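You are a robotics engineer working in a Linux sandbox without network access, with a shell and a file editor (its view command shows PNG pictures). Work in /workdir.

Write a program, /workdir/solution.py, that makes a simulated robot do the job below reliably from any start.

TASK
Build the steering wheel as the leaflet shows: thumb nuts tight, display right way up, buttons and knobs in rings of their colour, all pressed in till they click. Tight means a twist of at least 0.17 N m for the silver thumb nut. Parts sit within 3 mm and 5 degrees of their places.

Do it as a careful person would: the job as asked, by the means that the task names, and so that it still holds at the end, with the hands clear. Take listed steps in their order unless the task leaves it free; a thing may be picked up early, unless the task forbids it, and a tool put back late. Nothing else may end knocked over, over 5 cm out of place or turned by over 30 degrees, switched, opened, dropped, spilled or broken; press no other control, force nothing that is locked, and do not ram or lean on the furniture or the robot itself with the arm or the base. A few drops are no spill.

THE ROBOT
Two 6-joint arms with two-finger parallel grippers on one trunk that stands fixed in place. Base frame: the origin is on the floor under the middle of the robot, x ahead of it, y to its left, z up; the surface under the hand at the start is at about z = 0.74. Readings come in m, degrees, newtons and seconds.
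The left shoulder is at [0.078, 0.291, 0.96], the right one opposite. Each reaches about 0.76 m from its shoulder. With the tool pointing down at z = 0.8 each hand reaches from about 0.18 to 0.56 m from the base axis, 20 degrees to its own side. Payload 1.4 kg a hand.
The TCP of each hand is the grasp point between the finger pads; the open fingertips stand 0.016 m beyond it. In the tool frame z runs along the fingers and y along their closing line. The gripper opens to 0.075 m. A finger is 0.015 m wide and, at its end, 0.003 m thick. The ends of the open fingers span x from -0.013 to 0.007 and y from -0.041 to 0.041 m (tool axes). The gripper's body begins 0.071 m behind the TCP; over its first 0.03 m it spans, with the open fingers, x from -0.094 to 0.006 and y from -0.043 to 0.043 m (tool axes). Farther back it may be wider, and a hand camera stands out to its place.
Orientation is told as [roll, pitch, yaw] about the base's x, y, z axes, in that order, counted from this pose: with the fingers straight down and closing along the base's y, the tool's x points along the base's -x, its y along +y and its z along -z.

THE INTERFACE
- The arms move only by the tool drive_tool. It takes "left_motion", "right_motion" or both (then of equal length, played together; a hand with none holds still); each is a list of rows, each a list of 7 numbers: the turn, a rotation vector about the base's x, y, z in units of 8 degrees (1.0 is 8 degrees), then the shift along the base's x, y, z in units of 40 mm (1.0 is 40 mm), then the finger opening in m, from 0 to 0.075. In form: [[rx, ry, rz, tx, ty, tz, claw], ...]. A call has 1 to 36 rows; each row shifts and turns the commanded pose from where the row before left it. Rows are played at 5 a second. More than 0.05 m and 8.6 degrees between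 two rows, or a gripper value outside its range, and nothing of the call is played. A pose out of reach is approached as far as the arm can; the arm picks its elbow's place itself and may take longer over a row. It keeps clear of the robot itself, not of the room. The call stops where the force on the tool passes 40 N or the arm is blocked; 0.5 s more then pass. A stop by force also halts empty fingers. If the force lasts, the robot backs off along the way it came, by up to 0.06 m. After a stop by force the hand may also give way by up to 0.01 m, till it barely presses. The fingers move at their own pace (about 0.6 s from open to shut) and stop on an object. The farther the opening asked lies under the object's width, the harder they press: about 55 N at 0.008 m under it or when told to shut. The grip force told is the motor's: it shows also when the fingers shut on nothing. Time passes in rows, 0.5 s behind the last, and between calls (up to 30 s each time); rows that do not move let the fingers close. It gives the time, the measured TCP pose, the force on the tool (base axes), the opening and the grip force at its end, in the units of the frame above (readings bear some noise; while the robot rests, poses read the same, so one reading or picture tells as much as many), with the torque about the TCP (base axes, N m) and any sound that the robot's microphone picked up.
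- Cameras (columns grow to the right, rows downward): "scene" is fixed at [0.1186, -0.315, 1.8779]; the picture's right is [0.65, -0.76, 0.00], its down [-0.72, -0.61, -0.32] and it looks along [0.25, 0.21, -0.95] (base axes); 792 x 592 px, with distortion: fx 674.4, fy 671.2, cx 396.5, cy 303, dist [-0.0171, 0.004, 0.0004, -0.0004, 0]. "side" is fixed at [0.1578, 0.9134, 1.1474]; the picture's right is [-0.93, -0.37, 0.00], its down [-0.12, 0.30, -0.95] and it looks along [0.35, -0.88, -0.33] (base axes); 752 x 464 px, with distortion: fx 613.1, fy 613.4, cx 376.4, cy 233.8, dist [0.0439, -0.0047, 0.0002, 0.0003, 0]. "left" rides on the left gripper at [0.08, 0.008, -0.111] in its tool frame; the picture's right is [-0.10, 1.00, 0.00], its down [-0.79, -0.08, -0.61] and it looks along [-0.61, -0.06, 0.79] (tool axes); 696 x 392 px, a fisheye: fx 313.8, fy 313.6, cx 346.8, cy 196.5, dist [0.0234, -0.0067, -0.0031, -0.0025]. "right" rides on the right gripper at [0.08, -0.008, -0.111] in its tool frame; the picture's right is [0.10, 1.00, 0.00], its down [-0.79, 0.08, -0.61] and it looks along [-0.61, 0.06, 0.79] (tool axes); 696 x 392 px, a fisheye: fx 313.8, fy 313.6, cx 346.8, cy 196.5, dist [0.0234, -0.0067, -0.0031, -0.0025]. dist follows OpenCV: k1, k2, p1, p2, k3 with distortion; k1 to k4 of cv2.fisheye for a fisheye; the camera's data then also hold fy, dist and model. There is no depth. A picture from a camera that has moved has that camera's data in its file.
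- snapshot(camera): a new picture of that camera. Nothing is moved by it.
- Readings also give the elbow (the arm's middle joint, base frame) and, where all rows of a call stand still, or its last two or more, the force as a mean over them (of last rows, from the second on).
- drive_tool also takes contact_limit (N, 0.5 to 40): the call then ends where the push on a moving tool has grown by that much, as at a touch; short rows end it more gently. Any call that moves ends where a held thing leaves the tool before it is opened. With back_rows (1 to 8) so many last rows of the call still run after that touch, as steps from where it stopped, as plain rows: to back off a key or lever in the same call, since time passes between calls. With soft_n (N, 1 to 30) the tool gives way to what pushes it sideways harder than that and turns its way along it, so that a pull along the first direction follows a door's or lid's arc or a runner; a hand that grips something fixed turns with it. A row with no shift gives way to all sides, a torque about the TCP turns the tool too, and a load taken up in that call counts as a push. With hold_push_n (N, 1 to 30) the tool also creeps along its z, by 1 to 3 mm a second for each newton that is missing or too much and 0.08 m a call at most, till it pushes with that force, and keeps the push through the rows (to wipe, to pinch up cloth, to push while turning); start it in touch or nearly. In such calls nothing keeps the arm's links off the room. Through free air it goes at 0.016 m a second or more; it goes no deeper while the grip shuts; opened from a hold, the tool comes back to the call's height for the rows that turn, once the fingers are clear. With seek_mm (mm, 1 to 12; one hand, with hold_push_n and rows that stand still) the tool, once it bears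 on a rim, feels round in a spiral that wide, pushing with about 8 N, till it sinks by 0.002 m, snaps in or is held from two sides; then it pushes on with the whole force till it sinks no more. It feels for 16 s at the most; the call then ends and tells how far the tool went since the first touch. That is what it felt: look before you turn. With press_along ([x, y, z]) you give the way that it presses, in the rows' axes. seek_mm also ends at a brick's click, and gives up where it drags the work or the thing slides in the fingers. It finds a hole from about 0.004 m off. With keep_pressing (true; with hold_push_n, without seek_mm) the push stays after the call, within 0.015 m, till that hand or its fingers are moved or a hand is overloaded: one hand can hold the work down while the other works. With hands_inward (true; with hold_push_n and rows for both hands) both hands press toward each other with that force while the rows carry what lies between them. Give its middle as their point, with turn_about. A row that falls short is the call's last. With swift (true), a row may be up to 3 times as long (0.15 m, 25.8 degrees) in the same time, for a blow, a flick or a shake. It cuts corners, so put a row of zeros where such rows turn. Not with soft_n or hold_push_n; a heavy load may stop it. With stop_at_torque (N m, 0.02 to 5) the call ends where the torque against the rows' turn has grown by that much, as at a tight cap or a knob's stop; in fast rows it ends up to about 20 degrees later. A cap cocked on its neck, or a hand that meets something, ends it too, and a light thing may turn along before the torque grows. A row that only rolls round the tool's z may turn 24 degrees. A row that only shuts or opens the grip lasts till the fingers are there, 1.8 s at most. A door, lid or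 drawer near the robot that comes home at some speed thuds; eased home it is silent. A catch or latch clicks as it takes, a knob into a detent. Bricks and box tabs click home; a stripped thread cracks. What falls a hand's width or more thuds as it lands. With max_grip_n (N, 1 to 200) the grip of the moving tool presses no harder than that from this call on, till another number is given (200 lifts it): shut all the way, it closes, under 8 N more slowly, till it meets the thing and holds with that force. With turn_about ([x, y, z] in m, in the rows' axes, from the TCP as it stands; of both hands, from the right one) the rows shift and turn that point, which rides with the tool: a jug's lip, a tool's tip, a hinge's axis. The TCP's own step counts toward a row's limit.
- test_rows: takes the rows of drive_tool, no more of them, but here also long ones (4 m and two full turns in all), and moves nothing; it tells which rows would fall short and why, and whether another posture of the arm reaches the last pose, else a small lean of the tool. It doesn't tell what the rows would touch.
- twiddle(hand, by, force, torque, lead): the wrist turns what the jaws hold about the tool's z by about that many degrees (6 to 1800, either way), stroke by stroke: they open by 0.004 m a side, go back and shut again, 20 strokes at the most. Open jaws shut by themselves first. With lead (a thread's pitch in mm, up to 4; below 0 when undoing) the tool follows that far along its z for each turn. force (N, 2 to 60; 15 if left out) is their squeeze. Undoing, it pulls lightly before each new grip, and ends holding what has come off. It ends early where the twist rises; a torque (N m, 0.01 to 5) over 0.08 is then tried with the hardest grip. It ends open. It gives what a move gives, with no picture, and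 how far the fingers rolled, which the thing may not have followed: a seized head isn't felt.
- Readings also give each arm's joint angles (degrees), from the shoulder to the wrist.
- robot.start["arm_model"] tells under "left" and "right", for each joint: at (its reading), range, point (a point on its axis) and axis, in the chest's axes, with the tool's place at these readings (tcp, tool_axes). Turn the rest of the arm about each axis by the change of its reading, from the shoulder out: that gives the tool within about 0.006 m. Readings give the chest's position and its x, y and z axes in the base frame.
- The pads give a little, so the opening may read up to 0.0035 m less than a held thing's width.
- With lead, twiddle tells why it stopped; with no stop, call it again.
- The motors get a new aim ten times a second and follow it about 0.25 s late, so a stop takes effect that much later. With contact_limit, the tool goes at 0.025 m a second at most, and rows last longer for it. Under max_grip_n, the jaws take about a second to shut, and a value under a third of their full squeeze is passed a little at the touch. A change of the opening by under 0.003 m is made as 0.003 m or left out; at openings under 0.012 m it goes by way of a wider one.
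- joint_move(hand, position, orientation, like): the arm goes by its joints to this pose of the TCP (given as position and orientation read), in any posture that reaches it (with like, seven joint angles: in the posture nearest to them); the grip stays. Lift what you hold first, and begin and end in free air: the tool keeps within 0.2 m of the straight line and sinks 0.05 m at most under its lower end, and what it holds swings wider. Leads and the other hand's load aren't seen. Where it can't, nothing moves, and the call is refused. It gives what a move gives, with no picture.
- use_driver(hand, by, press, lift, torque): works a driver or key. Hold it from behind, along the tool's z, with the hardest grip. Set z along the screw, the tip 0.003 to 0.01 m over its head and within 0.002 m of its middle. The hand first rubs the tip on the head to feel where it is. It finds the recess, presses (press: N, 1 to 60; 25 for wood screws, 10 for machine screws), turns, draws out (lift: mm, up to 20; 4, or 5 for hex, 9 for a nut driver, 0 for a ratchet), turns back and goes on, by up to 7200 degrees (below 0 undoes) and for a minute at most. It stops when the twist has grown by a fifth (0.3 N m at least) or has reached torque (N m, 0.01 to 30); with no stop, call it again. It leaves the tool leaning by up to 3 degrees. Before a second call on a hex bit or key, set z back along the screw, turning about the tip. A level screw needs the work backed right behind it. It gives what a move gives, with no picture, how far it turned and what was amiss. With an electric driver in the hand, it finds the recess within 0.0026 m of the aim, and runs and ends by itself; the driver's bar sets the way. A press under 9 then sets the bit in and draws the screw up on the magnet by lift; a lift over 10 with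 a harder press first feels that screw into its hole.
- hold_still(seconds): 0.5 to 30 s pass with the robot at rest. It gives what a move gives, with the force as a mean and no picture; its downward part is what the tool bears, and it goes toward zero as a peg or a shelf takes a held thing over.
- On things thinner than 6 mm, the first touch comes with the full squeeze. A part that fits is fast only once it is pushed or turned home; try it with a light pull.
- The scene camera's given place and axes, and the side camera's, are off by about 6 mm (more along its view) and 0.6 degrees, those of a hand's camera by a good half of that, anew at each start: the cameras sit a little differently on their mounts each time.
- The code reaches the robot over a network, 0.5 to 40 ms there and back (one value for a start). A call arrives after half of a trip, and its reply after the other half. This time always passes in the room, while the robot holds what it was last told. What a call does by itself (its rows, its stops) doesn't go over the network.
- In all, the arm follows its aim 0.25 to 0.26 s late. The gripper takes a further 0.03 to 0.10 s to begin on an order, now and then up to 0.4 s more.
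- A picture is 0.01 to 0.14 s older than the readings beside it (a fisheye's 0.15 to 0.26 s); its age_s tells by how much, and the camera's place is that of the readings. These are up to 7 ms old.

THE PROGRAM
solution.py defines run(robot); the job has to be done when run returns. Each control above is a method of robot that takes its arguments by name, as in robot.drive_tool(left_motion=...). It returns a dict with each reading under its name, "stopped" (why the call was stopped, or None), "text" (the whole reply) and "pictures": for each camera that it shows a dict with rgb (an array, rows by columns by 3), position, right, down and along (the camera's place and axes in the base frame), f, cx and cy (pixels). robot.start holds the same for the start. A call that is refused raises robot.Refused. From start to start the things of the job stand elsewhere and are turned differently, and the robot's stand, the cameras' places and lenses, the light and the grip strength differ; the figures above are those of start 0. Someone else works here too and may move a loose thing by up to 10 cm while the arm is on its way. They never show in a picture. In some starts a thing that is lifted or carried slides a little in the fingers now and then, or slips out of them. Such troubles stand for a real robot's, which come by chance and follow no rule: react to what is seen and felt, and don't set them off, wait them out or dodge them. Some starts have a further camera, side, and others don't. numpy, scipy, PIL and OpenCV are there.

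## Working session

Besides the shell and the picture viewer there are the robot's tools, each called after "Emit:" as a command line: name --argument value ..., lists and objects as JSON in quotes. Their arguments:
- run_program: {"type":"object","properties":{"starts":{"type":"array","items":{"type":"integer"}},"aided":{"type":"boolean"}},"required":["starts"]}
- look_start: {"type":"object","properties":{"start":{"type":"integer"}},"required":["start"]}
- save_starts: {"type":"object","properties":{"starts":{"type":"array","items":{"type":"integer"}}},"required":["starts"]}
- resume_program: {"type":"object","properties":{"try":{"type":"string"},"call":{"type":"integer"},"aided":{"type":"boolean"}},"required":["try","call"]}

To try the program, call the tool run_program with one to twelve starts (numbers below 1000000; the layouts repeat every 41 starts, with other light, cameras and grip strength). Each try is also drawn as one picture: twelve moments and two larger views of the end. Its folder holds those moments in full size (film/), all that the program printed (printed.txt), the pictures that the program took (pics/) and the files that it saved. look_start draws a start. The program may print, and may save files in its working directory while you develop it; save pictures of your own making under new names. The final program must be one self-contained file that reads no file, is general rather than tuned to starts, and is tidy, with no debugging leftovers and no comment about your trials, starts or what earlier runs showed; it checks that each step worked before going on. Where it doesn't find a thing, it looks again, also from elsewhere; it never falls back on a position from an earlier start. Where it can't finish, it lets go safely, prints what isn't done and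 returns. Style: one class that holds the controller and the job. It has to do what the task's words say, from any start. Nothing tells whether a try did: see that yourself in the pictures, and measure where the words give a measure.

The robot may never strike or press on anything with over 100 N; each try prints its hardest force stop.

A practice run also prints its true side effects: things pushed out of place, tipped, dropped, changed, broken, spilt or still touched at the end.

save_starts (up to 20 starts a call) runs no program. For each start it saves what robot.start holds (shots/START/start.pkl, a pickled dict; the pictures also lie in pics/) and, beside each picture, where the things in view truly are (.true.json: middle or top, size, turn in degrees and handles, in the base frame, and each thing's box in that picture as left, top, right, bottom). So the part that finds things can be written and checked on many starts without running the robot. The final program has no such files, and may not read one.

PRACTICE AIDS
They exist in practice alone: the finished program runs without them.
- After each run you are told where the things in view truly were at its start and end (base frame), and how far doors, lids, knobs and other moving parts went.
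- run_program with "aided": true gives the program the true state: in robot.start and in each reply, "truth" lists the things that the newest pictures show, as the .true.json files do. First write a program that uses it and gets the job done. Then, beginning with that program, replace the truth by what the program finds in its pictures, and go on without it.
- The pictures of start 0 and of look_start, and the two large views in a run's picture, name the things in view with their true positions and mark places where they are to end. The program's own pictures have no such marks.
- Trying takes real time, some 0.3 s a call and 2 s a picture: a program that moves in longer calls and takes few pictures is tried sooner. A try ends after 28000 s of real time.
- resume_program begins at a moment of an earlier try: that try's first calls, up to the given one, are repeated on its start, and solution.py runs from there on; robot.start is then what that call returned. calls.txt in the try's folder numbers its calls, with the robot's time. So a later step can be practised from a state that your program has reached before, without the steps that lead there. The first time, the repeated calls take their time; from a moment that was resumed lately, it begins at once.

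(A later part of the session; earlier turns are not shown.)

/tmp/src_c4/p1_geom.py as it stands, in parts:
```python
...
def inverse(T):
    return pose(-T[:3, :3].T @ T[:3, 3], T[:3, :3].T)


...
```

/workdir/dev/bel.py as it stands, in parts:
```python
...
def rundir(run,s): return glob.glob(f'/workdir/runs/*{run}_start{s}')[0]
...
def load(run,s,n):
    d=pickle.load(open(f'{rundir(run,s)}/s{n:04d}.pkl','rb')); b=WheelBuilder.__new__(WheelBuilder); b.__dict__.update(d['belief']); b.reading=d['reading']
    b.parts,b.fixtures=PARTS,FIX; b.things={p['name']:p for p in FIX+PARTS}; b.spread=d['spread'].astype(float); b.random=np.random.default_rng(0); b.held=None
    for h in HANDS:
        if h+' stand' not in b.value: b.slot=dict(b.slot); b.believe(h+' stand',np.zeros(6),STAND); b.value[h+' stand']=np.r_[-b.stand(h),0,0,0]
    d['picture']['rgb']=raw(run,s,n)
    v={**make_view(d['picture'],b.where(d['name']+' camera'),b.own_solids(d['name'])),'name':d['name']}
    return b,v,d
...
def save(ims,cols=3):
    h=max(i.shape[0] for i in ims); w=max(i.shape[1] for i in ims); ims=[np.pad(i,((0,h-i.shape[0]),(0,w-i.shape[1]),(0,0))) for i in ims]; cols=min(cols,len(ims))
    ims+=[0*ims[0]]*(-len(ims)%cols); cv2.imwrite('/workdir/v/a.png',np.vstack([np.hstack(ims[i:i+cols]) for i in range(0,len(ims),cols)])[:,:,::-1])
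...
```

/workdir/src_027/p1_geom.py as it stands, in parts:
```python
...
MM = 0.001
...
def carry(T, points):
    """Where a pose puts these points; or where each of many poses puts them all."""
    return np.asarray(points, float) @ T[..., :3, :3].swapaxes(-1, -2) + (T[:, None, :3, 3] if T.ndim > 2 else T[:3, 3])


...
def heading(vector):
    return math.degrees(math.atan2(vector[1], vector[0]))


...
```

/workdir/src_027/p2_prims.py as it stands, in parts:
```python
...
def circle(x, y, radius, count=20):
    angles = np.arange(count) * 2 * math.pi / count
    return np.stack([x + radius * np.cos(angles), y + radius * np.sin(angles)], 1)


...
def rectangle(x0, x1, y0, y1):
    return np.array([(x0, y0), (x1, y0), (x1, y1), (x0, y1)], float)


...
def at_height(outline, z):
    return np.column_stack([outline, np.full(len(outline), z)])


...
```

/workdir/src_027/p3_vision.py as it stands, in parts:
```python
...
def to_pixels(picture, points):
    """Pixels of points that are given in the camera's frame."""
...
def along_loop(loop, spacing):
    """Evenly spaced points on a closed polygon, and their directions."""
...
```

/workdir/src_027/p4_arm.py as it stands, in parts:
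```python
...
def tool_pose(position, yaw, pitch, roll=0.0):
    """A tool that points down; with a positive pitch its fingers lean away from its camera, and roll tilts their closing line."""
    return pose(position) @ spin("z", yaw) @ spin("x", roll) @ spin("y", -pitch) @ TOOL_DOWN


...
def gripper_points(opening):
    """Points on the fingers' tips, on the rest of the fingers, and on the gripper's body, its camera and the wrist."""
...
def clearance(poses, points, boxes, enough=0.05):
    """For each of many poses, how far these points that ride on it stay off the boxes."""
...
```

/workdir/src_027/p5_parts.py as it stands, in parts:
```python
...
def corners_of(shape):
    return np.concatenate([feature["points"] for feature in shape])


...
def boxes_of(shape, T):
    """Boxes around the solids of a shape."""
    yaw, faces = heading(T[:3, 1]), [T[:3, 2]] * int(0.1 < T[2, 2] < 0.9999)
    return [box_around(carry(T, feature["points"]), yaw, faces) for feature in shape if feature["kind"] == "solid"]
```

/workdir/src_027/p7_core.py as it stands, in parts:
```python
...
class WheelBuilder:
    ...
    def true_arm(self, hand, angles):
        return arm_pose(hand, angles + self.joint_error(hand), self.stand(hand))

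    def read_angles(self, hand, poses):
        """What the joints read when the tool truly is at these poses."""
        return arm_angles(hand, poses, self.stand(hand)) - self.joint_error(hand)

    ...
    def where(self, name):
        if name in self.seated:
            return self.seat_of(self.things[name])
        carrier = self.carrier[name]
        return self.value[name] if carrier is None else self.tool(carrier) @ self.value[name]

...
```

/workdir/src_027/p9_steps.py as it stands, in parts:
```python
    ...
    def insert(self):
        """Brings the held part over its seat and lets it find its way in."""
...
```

View /workdir/v/a.png

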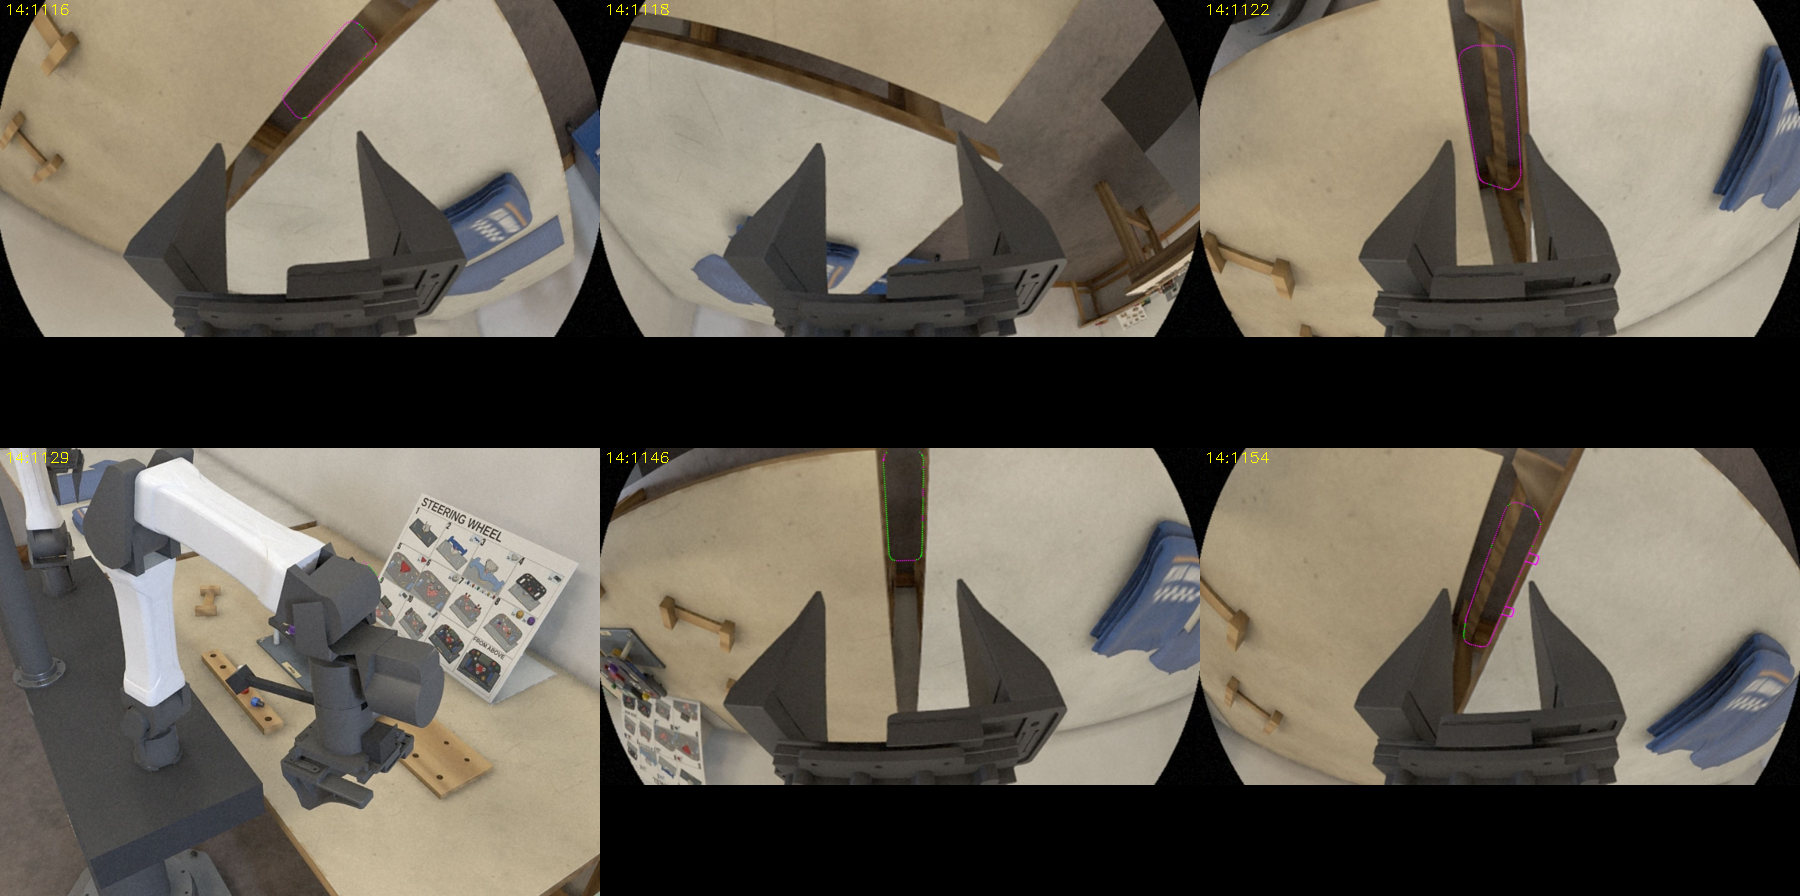

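```bash
cd /workdir; python - <<'E'
import glob,re,collections,numpy as np
S=collections.defaultdict(list)
for f in sorted(glob.glob('runs/02[4-7]_start*/log.txt')):
    for l in open(f):
        if '====' in l: break
        m=re.match(r'\[(\d+)\]\s+spot (\w) ([a-z ]+?)(?: \d)? (\d\.\d\d) ',l)
        if m: S[(m[3].replace('left ','').replace('right ',''),m[2]=='s')].append(float(m[4]))
for k in sorted(S): 
    a=np.array(S[k]); print(k[0], 'scene' if k[1] else 'hand', len(a), np.percentile(a,[0,10,25,50,75,100]).round(2))
S=collections.defaultdict(list)
for f in sorted(glob.glob('runs/02[4-7]_start*/log.txt')):
    on=False
    for l in open(f):
        if '====' in l: on=True
        m=re.match(r'\[(\d+)\]\s+spot ([lr]) ([a-z ]+?)(?: \d)? (\d\.\d\d) ',l)
        if m and on: S[m[3].replace('left ','').replace('right ','')].append(float(m[4]))
print()
for k in sorted(S): 
    a=np.array(S[k]); print(k, 'inspect', len(a), np.percentile(a,[0,10,25,50,75,100]).round(2))
E
```

```text
blue button hand 2 [0.54 0.57 0.6  0.67 0.74 0.8 ]
blue button scene 20 [0.75 0.79 0.84 0.86 0.87 1.12]
clamp plate hand 1 [0.91 0.91 0.91 0.91 0.91 0.91]
clamp plate scene 21 [0.87 0.94 0.95 0.97 0.98 0.99]
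display hand 1 [1.06 1.06 1.06 1.06 1.06 1.06]
display scene 21 [0.51 0.75 0.76 0.86 0.93 0.96]
gold knob scene 22 [0.66 0.71 0.75 0.79 0.82 0.91]
green button hand 3 [0.49 0.55 0.65 0.81 0.84 0.86]
green button scene 19 [0.79 0.81 0.81 0.83 1.   1.02]
grip hand 2 [0.63 0.63 0.64 0.64 0.65 0.66]
grip scene 42 [0.69 0.78 0.84 0.86 0.89 1.15]
jig hand 1 [0.42 0.42 0.42 0.42 0.42 0.42]
jig scene 21 [0.44 0.62 0.67 0.72 0.75 0.77]
leaflet scene 22 [0.45 0.48 0.52 0.8  0.84 0.85]
orange button hand 2 [0.41 0.42 0.44 0.46 0.49 0.52]
orange button scene 20 [0.78 0.79 0.82 0.83 0.84 0.91]
paddle bar hand 3 [0.67 0.71 0.77 0.87 0.89 0.91]
paddle bar scene 19 [0.72 0.75 0.76 0.8  0.83 0.94]
purple knob hand 1 [0.53 0.53 0.53 0.53 0.53 0.53]
purple knob scene 21 [0.81 0.83 0.97 0.99 1.   1.04]
rack hand 3 [0.5  0.5  0.5  0.5  0.52 0.54]
rack scene 19 [0.78 0.82 0.84 0.85 0.88 0.89]
red button hand 2 [0.45 0.45 0.45 0.46 0.46 0.46]
red button scene 20 [0.43 0.68 0.78 0.8  0.86 1.05]
spacer hand 1 [0.49 0.49 0.49 0.49 0.49 0.49]
spacer scene 21 [0.46 0.79 0.86 0.9  0.91 0.92]
thumb nut hand 9 [0.44 0.57 0.64 0.78 0.85 0.9 ]
thumb nut scene 57 [0.7  0.74 0.81 0.85 0.87 0.9 ]
tray scene 22 [0.52 0.65 0.77 0.8  0.83 0.88]
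wheel plate hand 3 [0.48 0.48 0.48 0.48 0.5  0.51]
wheel plate scene 19 [0.4  0.47 0.6  0.63 0.64 0.66]
white button hand 2 [0.43 0.44 0.47 0.5  0.54 0.58]
white button scene 20 [0.47 0.76 0.77 0.78 0.79 1.  ]
yellow button hand 3 [0.41 0.49 0.61 0.81 0.82 0.84]
yellow button scene 19 [0.63 0.74 0.77 0.79 0.8  0.94]

blue button inspect 21 [0.44 0.55 0.75 0.82 0.86 1.07]
clamp plate inspect 25 [0.41 0.51 0.53 0.93 0.98 0.99]
display inspect 56 [0.61 0.75 0.8  0.82 0.82 1.08]
gold knob inspect 12 [0.78 0.79 0.84 0.84 0.85 0.93]
green button inspect 40 [0.57 0.71 0.75 0.78 0.83 1.05]
grip inspect 56 [0.46 0.64 0.78 0.83 0.89 0.95]
orange button inspect 33 [0.43 0.48 0.71 0.8  0.85 0.92]
paddle bar inspect 12 [0.59 0.73 0.82 0.88 0.91 0.93]
purple knob inspect 11 [0.86 0.98 0.99 1.   1.02 1.04]
red button inspect 21 [0.43 0.46 0.48 0.73 0.86 1.11]
spacer inspect 23 [0.4  0.41 0.44 0.69 0.77 0.83]
thumb nut inspect 34 [0.68 0.83 0.86 0.9  0.91 0.92]
wheel plate inspect 14 [0.61 0.63 0.67 0.69 0.71 0.73]
white button inspect 30 [0.41 0.43 0.66 0.74 0.78 0.94]
yellow button inspect 91 [0.61 0.71 0.72 0.75 0.76 0.94]
```

```bash
cd /workdir; sed -n 1,75p src/p3_vision.py; grep -n "def hidden" -A12 src/p*.py | cut -d- -f3- | head -20; cat dev/bel.py | head -30
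```

```text
# ---------------------------------------------------------------- pictures

def to_pixels(picture, points):
    """Pixels of points that are given in the camera's frame."""
    x, y, z = np.moveaxis(np.asarray(points, float), -1, 0)
    k = picture.get("dist", np.zeros(5))
    if picture.get("model") == "fisheye":
        radius = np.hypot(x, y) + 1e-12
        angle = np.minimum(np.arctan2(radius, z), 1.45)
        a2 = angle * angle
        scale = angle * (1 + a2 * (k[0] + a2 * (k[1] + a2 * (k[2] + a2 * k[3])))) / radius
        u, v = x * scale, y * scale
    else:
        a, b = x / np.maximum(z, 1e-3), y / np.maximum(z, 1e-3)
        r2 = np.minimum(a * a + b * b, 2.0)
        scale = 1 + r2 * (k[0] + r2 * (k[1] + r2 * k[4]))
        u = a * scale + 2 * k[2] * a * b + k[3] * (r2 + 2 * a * a)
        v = b * scale + k[2] * (r2 + 2 * b * b) + 2 * k[3] * a * b
    return np.stack([picture["f"] * u + picture["cx"], picture.get("fy", picture["f"]) * v + picture["cy"]], -1)


def told_camera(picture):
    return pose(picture["position"], np.array([picture["right"], picture["down"], picture["along"]], float).T)


def in_picture(picture, pixels, border=3):
    rows, columns = picture["rgb"].shape[:2]
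    u, v = pixels[..., 0], pixels[..., 1]
    inside = (u > border) & (v > border) & (u < columns - 1 - border) & (v < rows - 1 - border)
    if picture.get("model") == "fisheye":
        inside &= np.hypot(u - picture["cx"], v - picture["cy"]) < 0.485 * columns - border
    return inside


def sample(image, pixels):
    flat = pixels.reshape(pixels.shape[0], -1, 2).astype(np.float32)
    values = cv2.remap(image, flat[..., 0], flat[..., 1], cv2.INTER_LINEAR, borderMode=cv2.BORDER_REPLICATE)
    return values.reshape(pixels.shape[:-1] + image.shape[2:])


def along_loop(loop, spacing):
    """Evenly spaced points on a closed polygon, and their directions."""
    edges = np.roll(loop, -1, axis=0) - loop
    lengths = np.linalg.norm(edges, axis=1)
    ends = np.cumsum(lengths)
    count = max(int(ends[-1] / spacing), 8)
    run = (np.arange(count) + 0.5) * ends[-1] / count
    which = np.searchsorted(ends, run)
    directions = edges[which] / lengths[which, None]
    return loop[which] + directions * (run - ends[which] + lengths[which])[:, None], directions


def hidden(eye, points, planes, margin):
    """Which points lie behind the convex solid with these planes, grown by margin."""
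    room = margin - planes[:, :3] @ eye - planes[:, 3]
    slope = (points - eye) @ planes[:, :3].T
    with np.errstate(divide="ignore", invalid="ignore"):
        crossing = room / slope
    enter = np.where(slope < 0, crossing, 0.0).max(1)
    leave = np.where(slope >= 0, crossing, np.inf).min(1)
    distance = np.linalg.norm(points - eye, axis=1)
    return (enter < leave) & (enter < 1 - 2.5 * max(margin, 0) / distance)


def visible_edges(shape, eye):
    """Points on the edges of a shape that an eye (in its frame) sees: place, direction and contrast."""
    found = []
    for feature in shape:
        kind, corners = feature["kind"], feature["points"]
        if feature["contrast"] is None:
            continue
        spacing = np.linalg.norm(corners.mean(0) - eye) * feature["spacing"]
        if kind == "solid":
src/p3_vision.py:55:def hidden(eye, points, planes, margin):
    """Which points lie behind the convex solid with these planes, grown by margin."""
    room = margin - planes[:, :3] @ eye - planes[:, 3]
    slope = (points - eye) @ planes[:, :3].T
    with np.errstate(divide="ignore", invalid="ignore"):
        crossing = room / slope
    enter = np.where(slope < 0, crossing, 0.0).max(1)
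    leave = np.where(slope >= 0, crossing, np.inf).min(1)
    distance = np.linalg.norm(points - eye, axis=1)
    return (enter < leave) & (enter < 1 - 2.5 * max(margin, 0) / distance)


def visible_edges(shape, eye):
from core import *
import os,functools
PARTS=make_parts(); FIX=make_fixtures()
@functools.lru_cache(None)
def picmap(d):
    a=sorted(int(os.path.basename(f)[1:5]) for f in glob.glob(d+'/s[0-9]*.pkl'))
    b=sorted((int(os.path.basename(f).split('_')[0]),f) for f in glob.glob(d+'/pics/*.png') if not os.path.basename(f).startswith('000_'))
    return dict(zip(a,[f for _,f in b[len(b)-len(a):]]))
def rundir(run,s): return glob.glob(f'/workdir/runs/*{run}_start{s}')[0]
def raw(run,s,n): return cv2.imread(picmap(rundir(run,s))[n])[:,:,::-1].copy()
def load(run,s,n):
    d=pickle.load(open(f'{rundir(run,s)}/s{n:04d}.pkl','rb')); b=WheelBuilder.__new__(WheelBuilder); b.__dict__.update(d['belief']); b.reading=d['reading']
    b.parts,b.fixtures=PARTS,FIX; b.things={p['name']:p for p in FIX+PARTS}; b.spread=d['spread'].astype(float); b.random=np.random.default_rng(0); b.held=None
    for h in HANDS:
        if h+' stand' not in b.value: b.slot=dict(b.slot); b.believe(h+' stand',np.zeros(6),STAND); b.value[h+' stand']=np.r_[-b.stand(h),0,0,0]
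    d['picture']['rgb']=raw(run,s,n)
    v={**make_view(d['picture'],b.where(d['name']+' camera'),b.own_solids(d['name'])),'name':d['name']}
    return b,v,d
def rect(v,T,x0,x1,y0,y1,k=3):
    X,Y=np.meshgrid(np.arange(x0,x1,1/k),np.arange(y1,y0,-1/k))
    P=carry(T,np.stack([X,Y,0*X],-1)*MM); px=to_pixels(v['picture'],carry(inverse(v['camera']),P))
    return cv2.remap(v['picture']['rgb'],px[...,0].astype(np.float32),px[...,1].astype(np.float32),cv2.INTER_CUBIC)
def grid(im,x0,x1,y0,y1,k=3,step=20):
    im=im.copy()
    for x in range(int(np.ceil(x0/step))*step,x1,step): cv2.line(im,(int((x-x0)*k),0),(int((x-x0)*k),8),(255,255,0)); cv2.putText(im,str(x),(int((x-x0)*k)-10,20),0,.35,(255,255,0))
    for y in range(int(np.ceil(y0/step))*step,y1,step): cv2.line(im,(0,int((y1-y)*k)),(8,int((y1-y)*k)),(255,255,0)); cv2.putText(im,str(y),(10,int((y1-y)*k)+4),0,.35,(255,255,0))
    return im
def save(ims,cols=3):
    h=max(i.shape[0] for i in ims); w=max(i.shape[1] for i in ims); ims=[np.pad(i,((0,h-i.shape[0]),(0,w-i.shape[1]),(0,0))) for i in ims]; cols=min(cols,len(ims))
    ims+=[0*ims[0]]*(-len(ims)%cols); cv2.imwrite('/workdir/v/a.png',np.vstack([np.hstack(ims[i:i+cols]) for i in range(0,len(ims),cols)])[:,:,::-1])
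```

```bash
cd /workdir; grep -n "def make_view" -A22 src/p3_vision.py; grep -n "def screens_of" -A6 src/p*.py; cat dev/core.py | head -20; diff -rq src src_027
```

```text
168:def make_view(picture, camera, solids=()):
169-    """A picture with its camera's pose, and a mask of the pixels that these solids leave open."""
170-    image = np.asarray(picture["rgb"], np.float32) / 255
171-    mask = in_picture(picture, np.stack(np.indices(image.shape[:2])[::-1], -1)).astype(np.float32)
172-    for body in solids:
173-        corners = carry(inverse(camera), body["points"])
174-        points = np.linspace(corners[:, None], corners[None], 6).reshape(-1, 3)
175-        if (points[:, 2] > 0.02).any():
176-            pixels = to_pixels(picture, points[points[:, 2] > 0.02])
177-            cv2.fillConvexPoly(mask, cv2.convexHull(np.clip(pixels, -5000, 5000).round().astype(np.int32)), 0)
178-    return {"picture": picture, "camera": camera, "open": mask, "image": cv2.GaussianBlur(image, (0, 0), 0.6)}
src/p2_prims.py:61:def screens_of(shape, T):
src/p2_prims.py-62-    return [moved_planes(T, feature["planes"]) for feature in shape if feature["kind"] == "solid"]
src/p2_prims.py-63-
src/p2_prims.py-64-
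src/p2_prims.py-65-def halo(outline, z, gap):
src/p2_prims.py-66-    """Points all round an outline, a gap outside it; several gaps take turns."""
src/p2_prims.py-67-    points, directions = along_loop(at_height(outline, z), cv2.arcLength(outline.astype(np.float32), True) / 60)
import pickle,sys
import glob
exec(compile(''.join(open(f).read() for f in sorted(glob.glob('/workdir/src/p*.py'))),'src','exec'))
from sheet import sheet,bright
DOWN=np.diag([-1.,1.,-1.])
def read(r,h): return pose(r[h+'_position'],Rotation.from_euler('xyz',r[h+'_orientation'],degrees=True).as_matrix()@DOWN)
def gripper(w,g=0.0):
    S=[]
    for s in (1,-1):
        h=w*500
        P=[(7,0,16),(-4,0,16),(7,2.5,16),(-4,2.5,16),(7,0,-62),(7,30,-62),(-75,0,-62),(-75,28,-62)]
        S.append(solid([(x,s*(y+h),z) for x,y,z in P]))
    S.append(prism(rectangle(-94,12,-70,70),-90,-56))
    return S
def hview(l,camera=None):
    p=l['pic']; C=told_camera(p); U,_,V=np.linalg.svd(C[:3,:3]); C[:3,:3]=U@V
    if l['cam'] not in HANDS: return make_view(p,C)
    T=read(l['read'],l['cam'])
    if camera is not None: T=camera@inverse(C)@T; C=camera
    return make_view(p,C,screens_of(gripper(l['read'][l['cam']+'_grip_width']),T))
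```

```bash
cd /workdir/dev; cat > /tmp/sh.py <<'E'
from bel import *
ims=[]
import glob
def pick(run,s,cam,test):
    for f in sorted(glob.glob(rundir(run,s)+'/s[0-9]*.pkl')):
        d=pickle.load(open(f,'rb'))
        if test(d): return int(f[-8:-4])
L=[('027',14,1129),('027',49,pick('027',49,'',lambda d:d['name']=='scene')),('027',3,pick('027',3,'',lambda d:d['name']=='scene'))]
for s in (49,14,3):
    L.append(('027',s,pick('027',s,'',lambda d:d['name']!='scene' and d['picture']['position'][0]<0.13 and abs(d['picture']['position'][1])<0.3)))
for run,s,n in L:
    b,v,d=load(run,s,n); im=v['picture']['rgb'].copy()
    for z,c in ((860,(255,0,0)),(820,(0,255,0))):
        P=along_loop(at_height(rectangle(-200,160,-450,450),z)*MM,0.005)[0]; Q=carry(inverse(v['camera']),P); Q=Q[Q[:,2]>0.02]
        for p in to_pixels(v['picture'],Q): cv2.circle(im,tuple(p.round().astype(int)),1,c,-1)
    ims.append(cv2.resize(im,(600,int(600*im.shape[0]/im.shape[1]))))
save(ims)
E
PYTHONPATH=. python /tmp/sh.py
```

```text
Traceback (most recent call last):
  File "/tmp/sh.py", line 1, in <module>
    from bel import *
  File "/workdir/dev/bel.py", line 1, in <module>
    from core import *
  File "/workdir/dev/core.py", line 3, in <module>
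    exec(compile(''.join(open(f).read() for f in sorted(glob.glob('/workdir/src/p*.py'))),'src','exec'))
    ~~~~^^^^^^^^^^^^^^^^^^^^^^^^^^^^^^^^^^^^^^^^^^^^^^^^^^^^^^^^^^^^^^^^^^^^^^^^^^^^^^^^^^^^^^^^^^^^^^^^
  File "src", line 5, in <module>
    DOWN=np.diag([-1.,1.,-1.])
    ^^^^^^^^^^
ModuleNotFoundError: No module named 'cv2'
```

View /workdir/v/a.png

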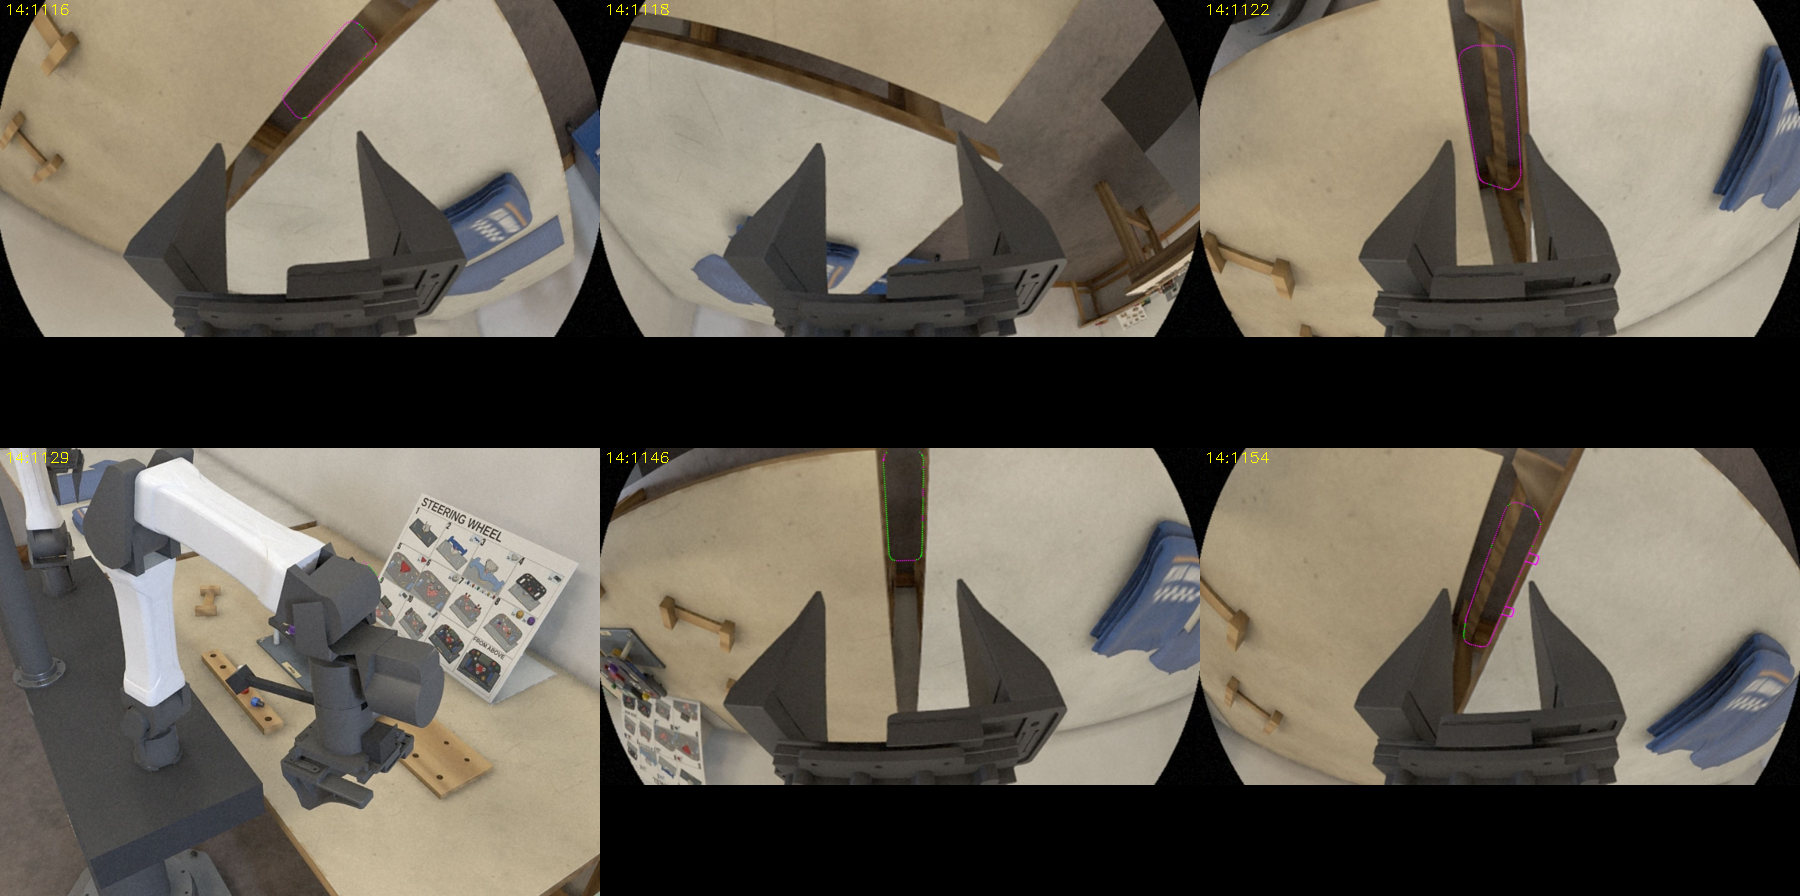

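```bash
cd /workdir/dev; cp /tmp/sh.py shelf.py; python shelf.py && echo done
```

```text
done
```

View /workdir/v/a.png

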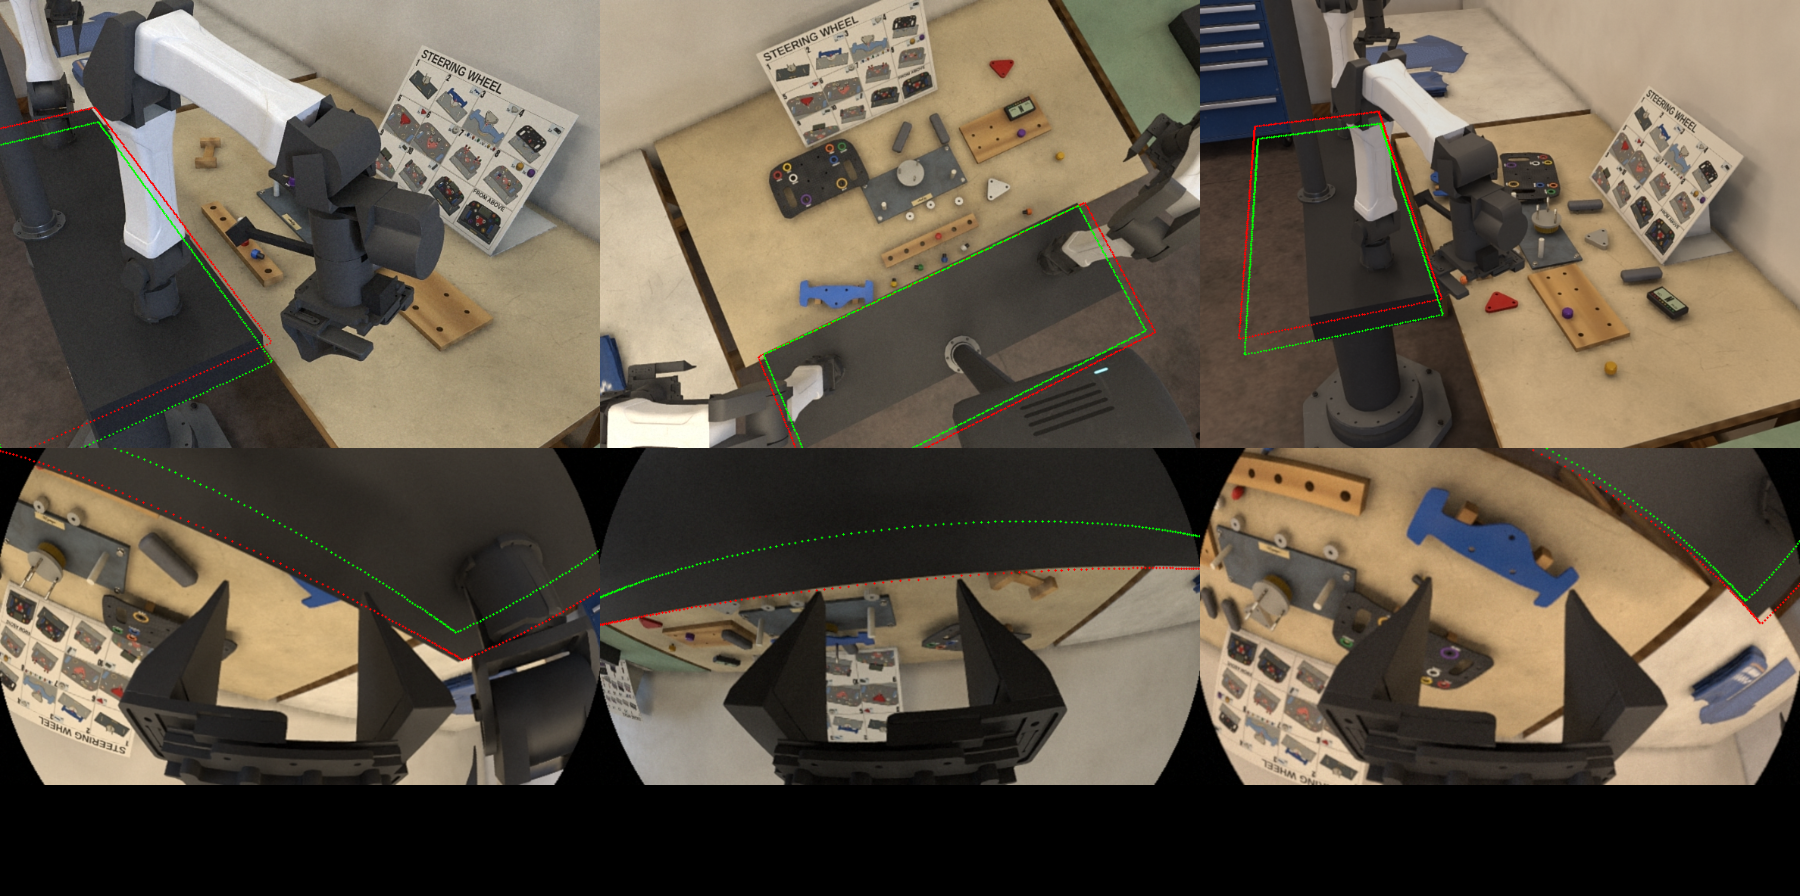

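```bash
cd /workdir; dev/K 027 10 584 700 150 | grep "plan\|spot\|====" | cut -c1-150 | head -24; echo; dev/K 027 10 1412 1423 150 | grep -v "see . [rt]"; echo; dev/K 027 5 508 569 150 | grep -v "see . [rt]\|see . white button ok"
```

```text
[584] ==== yellow button t1354
[584] plan -> left cost 1.47 tool [385 190 758 -45 16 0] rel pitch 74 w18.0 relay
[586] spot l yellow button 0.80 p0.85 e0.90 r0 [389 184 749 144 90] | true [386 183 749] y-45 t90 bel-true [2.9 0.9 -0.] y144 t90
[588] plan -> left cost 1.47 tool [384 189 758 -45 16 0] rel pitch 74 w18.0 relay
[597] plan_load -> sqTrue w16.5 place [400 -36 749 100 73] tool [400 -34 760 -80 -1 0]
[606] ==== yellow button t1402
[606] plan -> right cost 0.40 tool [398 -23 760 100 -19 0] rel pitch 54 w18.0 seat
[609] spot r yellow button 0.76 p0.82 e0.85 r1 [398 -33 749 107 73] | true [395 -34 749] y-167 t90 bel-true [3.1 1.2 -0.3] y107 t73
[611] plan -> right cost 1.41 tool [397 -28 757 104 -8 0] rel pitch 78 w18.0 relay
[620] plan_load -> sqTrue w16.6 place [328 -198 749 20 73] tool [332 -197 759 21 4 0]
[630] ==== yellow button t1458
[630] plan -> right cost 0.35 tool [340 -194 760 20 -19 0] rel pitch 54 w18.0 seat
[632] spot r yellow button 0.75 p0.84 e0.77 r1 [333 -201 749 15 73] | true [331 -200 749] y-67 t90 bel-true [2. -0.6 -0.3] y15 t73
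[634] spot r yellow button 0.77 p0.78 e0.98 r0 [333 -202 749 -153 90] | true [331 -200 749] y-67 t90 bel-true [2.8 -1.5 -0.] y-153 t90
[634] plan -> right cost 1.36 tool [339 -199 757 21 -12 0] rel pitch 78 w18.0 relay
[643] plan_load -> sqTrue w16.6 place [328 -198 749 20 73] tool [332 -197 759 20 6 0]
[653] ==== yellow button t1500
[653] plan -> right cost 0.35 tool [340 -194 760 20 -19 0] rel pitch 54 w18.0 seat
[655] spot r yellow button 0.72 p0.86 e0.69 r1 [330 -196 749 12 73] | true [330 -195 749] y-69 t90 bel-true [0.9 -0.5 -0.3] y12 t73
[657] spot r yellow button 0.73 p0.76 e0.92 r0 [331 -195 749 -153 90] | true [330 -195 749] y-69 t90 bel-true [1.8 -0.3 -0.] y-153 t90
[657] plan -> right cost 1.36 tool [337 -193 757 20 -12 0] rel pitch 78 w18.0 relay
[666] plan_load -> sqTrue w16.6 place [328 -198 749 20 73] tool [331 -197 758 20 4 0]
[676] ==== yellow button t1542
[676] plan -> right cost 0.35 tool [340 -194 760 20 -19 0] rel pitch 54 w18.0 seat

[1412] seen_at_seat -> (([-0.3, 1.8, -1. , 0.6, -0.1, -0.4]), '')
[1412] ==== yellow button t2774
[1412] plan -> right cost 0.37 tool [341 -194 759 20 -19 0] rel pitch 54 w18.0 seat
[1414] spot r yellow button 0.74 p0.87 e0.72 r1 [329 -191 749 8 73] | true [327 -191 749] y111 t90 bel-true [2.7 0.4 -0.3] y8 t73
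[1416] spot r yellow button 0.75 p0.78 e0.94 r0 [329 -191 749 -157 90] | true [327 -191 749] y111 t90 bel-true [2.1 -0.3 -0.] y-157 t90
[1416] plan -> right cost 0.77 tool [343 -186 756 20 -32 0] rel pitch 58 w18.0 seat
[1418] see r yellow button ok 0.99  | true [327 -191 749] y111 t90 bel-true [2. -0.3 0.] y131 t91
[1420] see r yellow button ok 1.00  | true [327 -191 749] y111 t90 bel-true [2.1 -0.3 0.] y119 t90
[1421] d r n6 [340 -189 779 21 -34 0] e80 {'contact_limit': 15} F [-0.9 0. 3.3] w30.6 g0 {'the right forearm leant ': ''}
[1422] d r n7 [337 -189 774 21 -35 0] e80 {'contact_limit': 15} F [-1.3 -0.8 7.] w30.6 g0 {'the right forearm leant ': '', 'hardest press of base, t':
[1422] TROUBLE in pick the fingers met something beside the yellow button
[1422] recover 
[1423] d r n6 [345 -185 789 21 -32 0] e81 F [2.4 -0.3 -0.4] w30.6 g0 {'the right forearm leant ': '', 'hardest press of base, t': '35 N'}
[1423] ==== yellow button t2793
[1423] plan -> right cost 1.37 tool [334 -190 757 20 -4 0] rel pitch 86 w18.0 relay

[508] ==== white button t1127
[508] plan -> right cost 0.41 tool [282 -455 756 60 -32 0] rel pitch 58 w18.0 seat
[510] spot r white button 0.79 p0.79 e0.99 r0 [270 -466 749 -132 90] | true [271 -462 749] y149 t90 bel-true [-0.9 -3.2 -0.] y-132 t90
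[512] plan -> right cost 0.41 tool [278 -453 756 59 -32 0] rel pitch 58 w18.0 seat
[521] plan_load -> sqTrue w16.2 seat
[523] look_at_work -> (([-9.7, 1.3, 73.1]), 'tilt 4.0')
[525] look_at_work -> (([-1.3, -0.1, 46.]), 'tilt 0.5')
[527] look_at_work -> (([-2.6, -0.3, 20.7]), 'tilt 0.6')
[529] d r n9 [524 -32 831 -14 51 0] e83 P3 F [-3.3 -0.4 5.3] w16.6 g60 
[530] look_at_work -> (([-2.5, -0. , 14.3]), 'tilt 0.5')
[530] height_over_seat -> 14.6
[531] d r n2 [528 -27 828 -14 53 0] e83 {'hold_push_n': 8, 'seek_mm': 5} F [-3.2 0.2 8.6] w16.6 g60 {'went since the first tou': [0.0044, 0.0047, -0.0
[532] look_at_work -> (([2.5, 4.7, 13.8]), 'tilt 2.1')
[532] height_over_seat -> 13.0
[533] d r n6 [529 -27 830 -14 53 1] e83 P2 F [-2.5 0.3 5.1] w16.6 g61 
[535] look_at_work -> (([-2., 3., 45.]), 'tilt 0.7')
[537] look_at_work -> (([-5.9, -1.5, 40.]), 'tilt 1.5')
[539] look_at_work -> (([-4.1, 0.8, 26.7]), 'tilt 0.9')
[541] d r n9 [527 -31 830 -13 51 0] e82 P3 F [-3.3 -0.8 4.8] w16.6 g60 
[542] look_at_work -> (([-2.3, 1.8, 14.8]), 'tilt 0.4')
[542] height_over_seat -> 15.0
[543] d r n2 [530 -30 828 -13 52 -2] e81 {'hold_push_n': 8, 'seek_mm': 7} F [-3.7 -0.2 8.7] w16.6 g60 {'went since the first tou': [0.0029, 0.0017, -0
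[544] look_at_work -> (([1. , 2.9, 14.5]), 'tilt 2.5')
[544] height_over_seat -> 13.7
[545] d r n6 [531 -28 831 -13 51 -1] e81 P2 F [-3.1 -0.5 5.] w16.6 g60 
[547] look_at_work -> (([0.4, 7. , 48.8]), 'tilt 1.1')
[549] look_at_work -> (([-6.8, 1.7, 40.3]), 'tilt 2.4')
[551] look_at_work -> (([-1.8, 2. , 26.3]), 'tilt 1.6')
[555] d r n9 [529 -32 830 -14 54 -1] e85 P3 F [-2.9 -0.2 4.] w16.6 g60 
[556] d r n6 [529 -32 829 -14 54 -1] e85 P3 F [-2.5 -0.6 3.4] w16.6 g60 
[557] look_at_work -> (([-1.7, 0.6, 14.9]), 'tilt 1.5')
[557] height_over_seat -> 14.6
[558] d r n2 [532 -30 828 -14 56 -2] e83 {'hold_push_n': 8, 'seek_mm': 9} F [-3.8 0. 8.8] w16.6 g60 {'went since the first tou': [0.0034, 0.003, -0.00
[559] look_at_work -> (([2.4, 3.1, 14.5]), 'tilt 2.6')
[559] height_over_seat -> 13.5
[560] d r n6 [533 -29 830 -14 55 -1] e83 P2 F [-3.4 -0. 5.3] w16.6 g60 
[561] TROUBLE in insert the white button does not go in
[561] recover 
[562] TROUBLE in plan_load the white button is held askew
[562] lay_down 
[566] d r n8 [273 -453 756 59 -34 1] e121 P3 F [-0.3 0.8 3.] w16.6 g60 
[567] d r n6 [273 -453 757 59 -34 0] e121 P3 F [1.4 1.6 4.1] w16.6 g60 
[567] release 
[569] ==== blue button t1281
[569] plan -> right cost 2.10 tool [330 -65 758 0 0 0] rel pitch 88 w25.0 ROUGH -2 -87
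```

```bash
cd /workdir; grep -l "leant" runs/02[3-7]*/log.txt; grep -h "leant" runs/02[3-7]*/log.txt | cut -c1-260 | head; grep -n "leant" runs/027_start10/*.txt | grep -v log.txt | cut -c1-400 | head -3; ls runs/027_start10 | grep -v "^[osc][0-9]"; dev/L 027 5 531 531 400 | grep " d "; dev/M 027 10 1420 w=600; cp v/a.png v/b.png; dev/M 027 5 527 530 532 cols=3 w=600; python - <<'E'
import cv2,numpy as np
a=cv2.imread('/workdir/v/a.png');b=cv2.imread('/workdir/v/b.png')
h=min(a.shape[0],b.shape[0],340)
cv2.imwrite('/workdir/v/a.png',np.vstack([np.hstack([b[:h,:600],a[:h,:600]]),a[:h,600:1800]]))
E
```

```text
runs/027_start10/log.txt
[1421]     d r n6 t2789 [ 340 -189  779   21  -34    0] e80 {'contact_limit': 15} F [-0.9  0.   3.3] tz -0.02 w30.6 g0   {'the right forearm leant ': ''}
[1422]     d r n7 t2791 [ 337 -189  774   21  -35    0] e80 {'contact_limit': 15} F [-1.3 -0.8  7. ] tz 0.03 w30.6 g0   {'the right forearm leant ': '', 'hardest press of base, t': '35 N'}
[1423]     d r n6 t2793 [ 345 -185  789   21  -32    0] e81  F [ 2.4 -0.3 -0.4] tz -0.01 w30.6 g0   {'the right forearm leant ': '', 'hardest press of base, t': '35 N'}
[1741]     d r n6 t3401 [ 343 -192  779   21  -34    0] e79 {'contact_limit': 15} F [-2.2 -0.6  4.6] tz 0.0 w31.2 g0   {'the right forearm leant ': '', 'hardest press of base, t': '35 N'}
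[1742]     d r n8 t3403 [ 340 -191  775   20  -35    0] e78 {'contact_limit': 15} F [-2.2 -0.5  6.6] tz 0.03 w31.2 g0   {'the right forearm leant ': '', 'hardest press of base, t': '35 N'}
[1743]     d r n6 t3405 [ 347 -189  789   20  -33    0] e79  F [-0.6 -0.4 -1.7] tz 0.06 w31.2 g0   {'the right forearm leant ': '', 'hardest press of base, t': '35 N'}
calls.txt
film
film.png
log.txt
pics
printed.txt
solution.py
[531] d r n2 t1184 [528 -27 828 -14 53 0] e83 {'hold_push_n': 8, 'seek_mm': 5} F [-3.2 0.2 8.6] tz -0.03 w16.6 g60 {'went since the first tou': [0.0044, 0.0047, -0.0004]}
```

View /workdir/v/a.png

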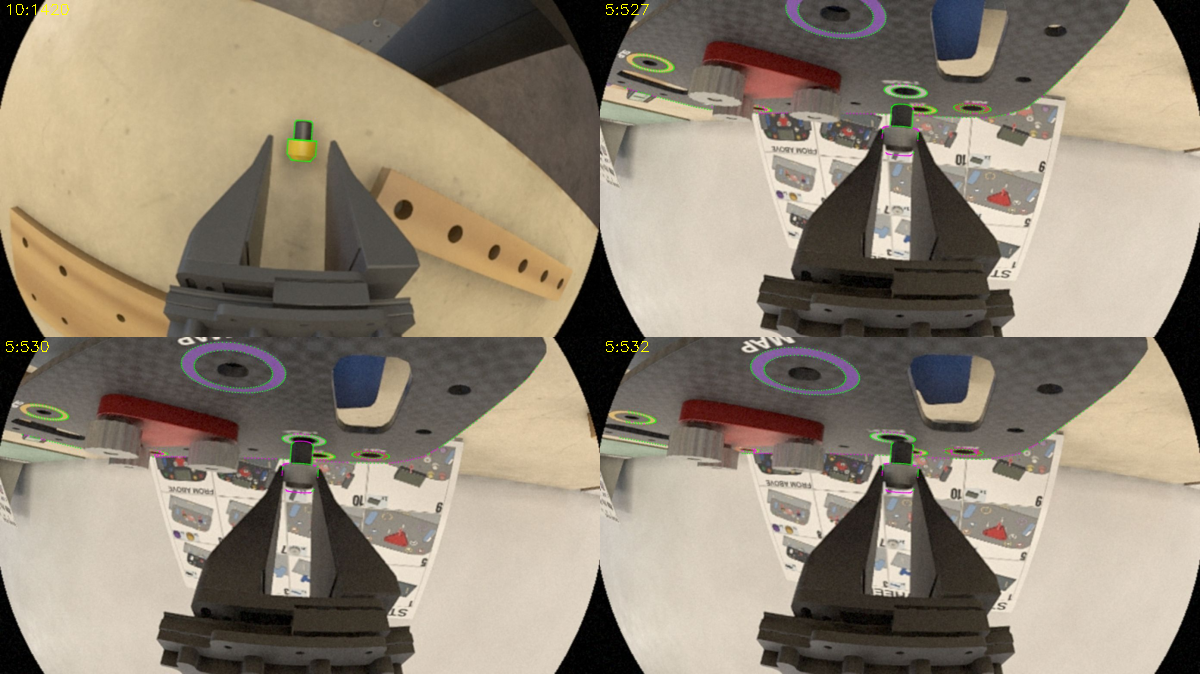

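```bash
cd /workdir; sed -n 1421,1424p runs/027_start10/calls.txt | cut -c1-300; cd dev; cat > /tmp/t.py <<'E'
import sys; sys.path.insert(0,'/workdir/dev')
from bel import *
np.set_printoptions(precision=0,suppress=True,linewidth=200)
b,v,d=load('027',10,1420)
print(d['reading']['right_joint angles'], d['reading']['right_elbow'], [k for k in d['reading'] if 'leant' in k])
T=tool_pose((0.339,-0.189,0.779),21,-34)
a=b.read_angles('right',T); print(np.degrees(a)); _,axes=b.true_arm('right',a)
for p,ax in axes: print(p*1e3)
print('jig',b.where('jig')[:3,3]*1e3,heading(b.where('jig')[:3,0]))
tips,sh,body=gripper_points(0.031)
B=carry(T,body)
for n in b.known:
    g=clearance(T[None],body,boxes_of(b.things[n]['shape'],b.where(n)),0.2)[0]
    if g<0.06: print(n,round(g*1e3))
print('leaflet',carry(b.where('leaflet'),corners_of(b.things['leaflet']['shape']))[:4]*1e3)
print(B[np.argsort(B[:,2])[:4]]*1e3)
E
python /tmp/t.py; cd ..; dev/M 027 10 1414 1416 1418 cols=3 w=600; python - <<'E'
import glob
print(sorted(glob.glob('/workdir/runs/027_start10/film/*')))
E
```

```text
1421 2789.1 s drive_tool
1422 2791.0 s drive_tool
1423 2792.7 s drive_tool
1424 2799.7 s drive_tool
[22.7, 56.8, 0.0, 81.0, 70.7, 89.5, 5.6] [0.282, -0.207, 1.1048] []
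[23. 58. -9. 71.  1.  5.]
[  82. -299.  958.]
[ 101. -291.  958.]
[ 307. -206. 1098.]
[ 498. -127.  954.]
[ 460. -143.  892.]
[ 460. -143.  892.]
jig [539.   6. 740.] -89.83752011435793
wheel plate 29
tray 26
jig 28
rack 50
right grip 27
leaflet [[ 739.  232.  741.]
 [ 749. -188.  741.]
 [ 897. -184.  998.]
 [ 887.  236.  998.]]
[[ 460. -191.  778.]
 [ 449. -163.  778.]
 [ 428. -107.  778.]
 [ 439. -135.  778.]]
['/workdir/runs/027_start10/film/00_0s.png', '/workdir/runs/027_start10/film/01_85s.png', '/workdir/runs/027_start10/film/02_147s.png', '/workdir/runs/027_start10/film/03_305s.png', '/workdir/runs/027_start10/film/04_598s.png', '/workdir/runs/027_start10/film/05_927s.png', '/workdir/runs/027_start10/film/06_1148s.png', '/workdir/runs/027_start10/film/07_1571s.png', '/workdir/runs/027_start10/film/08_2150s.png', '/workdir/runs/027_start10/film/09_2791s.png', '/workdir/runs/027_start10/film/10_3096s.png', '/workdir/runs/027_start10/film/11_3451s.png']
```

```bash
cd /workdir; python - <<'E'
import cv2
a=cv2.imread('/workdir/runs/027_start10/film/09_2791s.png'); print(a.shape)
cv2.imwrite('/workdir/v/a.png',cv2.resize(a,None,fx=1100/a.shape[1],fy=1100/a.shape[1],interpolation=cv2.INTER_CUBIC))
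E
cat runs/027_start10/printed.txt | tail -5
```

```text
(400, 640, 3)
Trouble: the thumb nut 2 is not tight.
Trouble: the thumb nut 1 is not tight.
Trouble: the fingers met something beside the yellow button.
Trouble: the fingers met something beside the yellow button.
Not done: yellow button.
```

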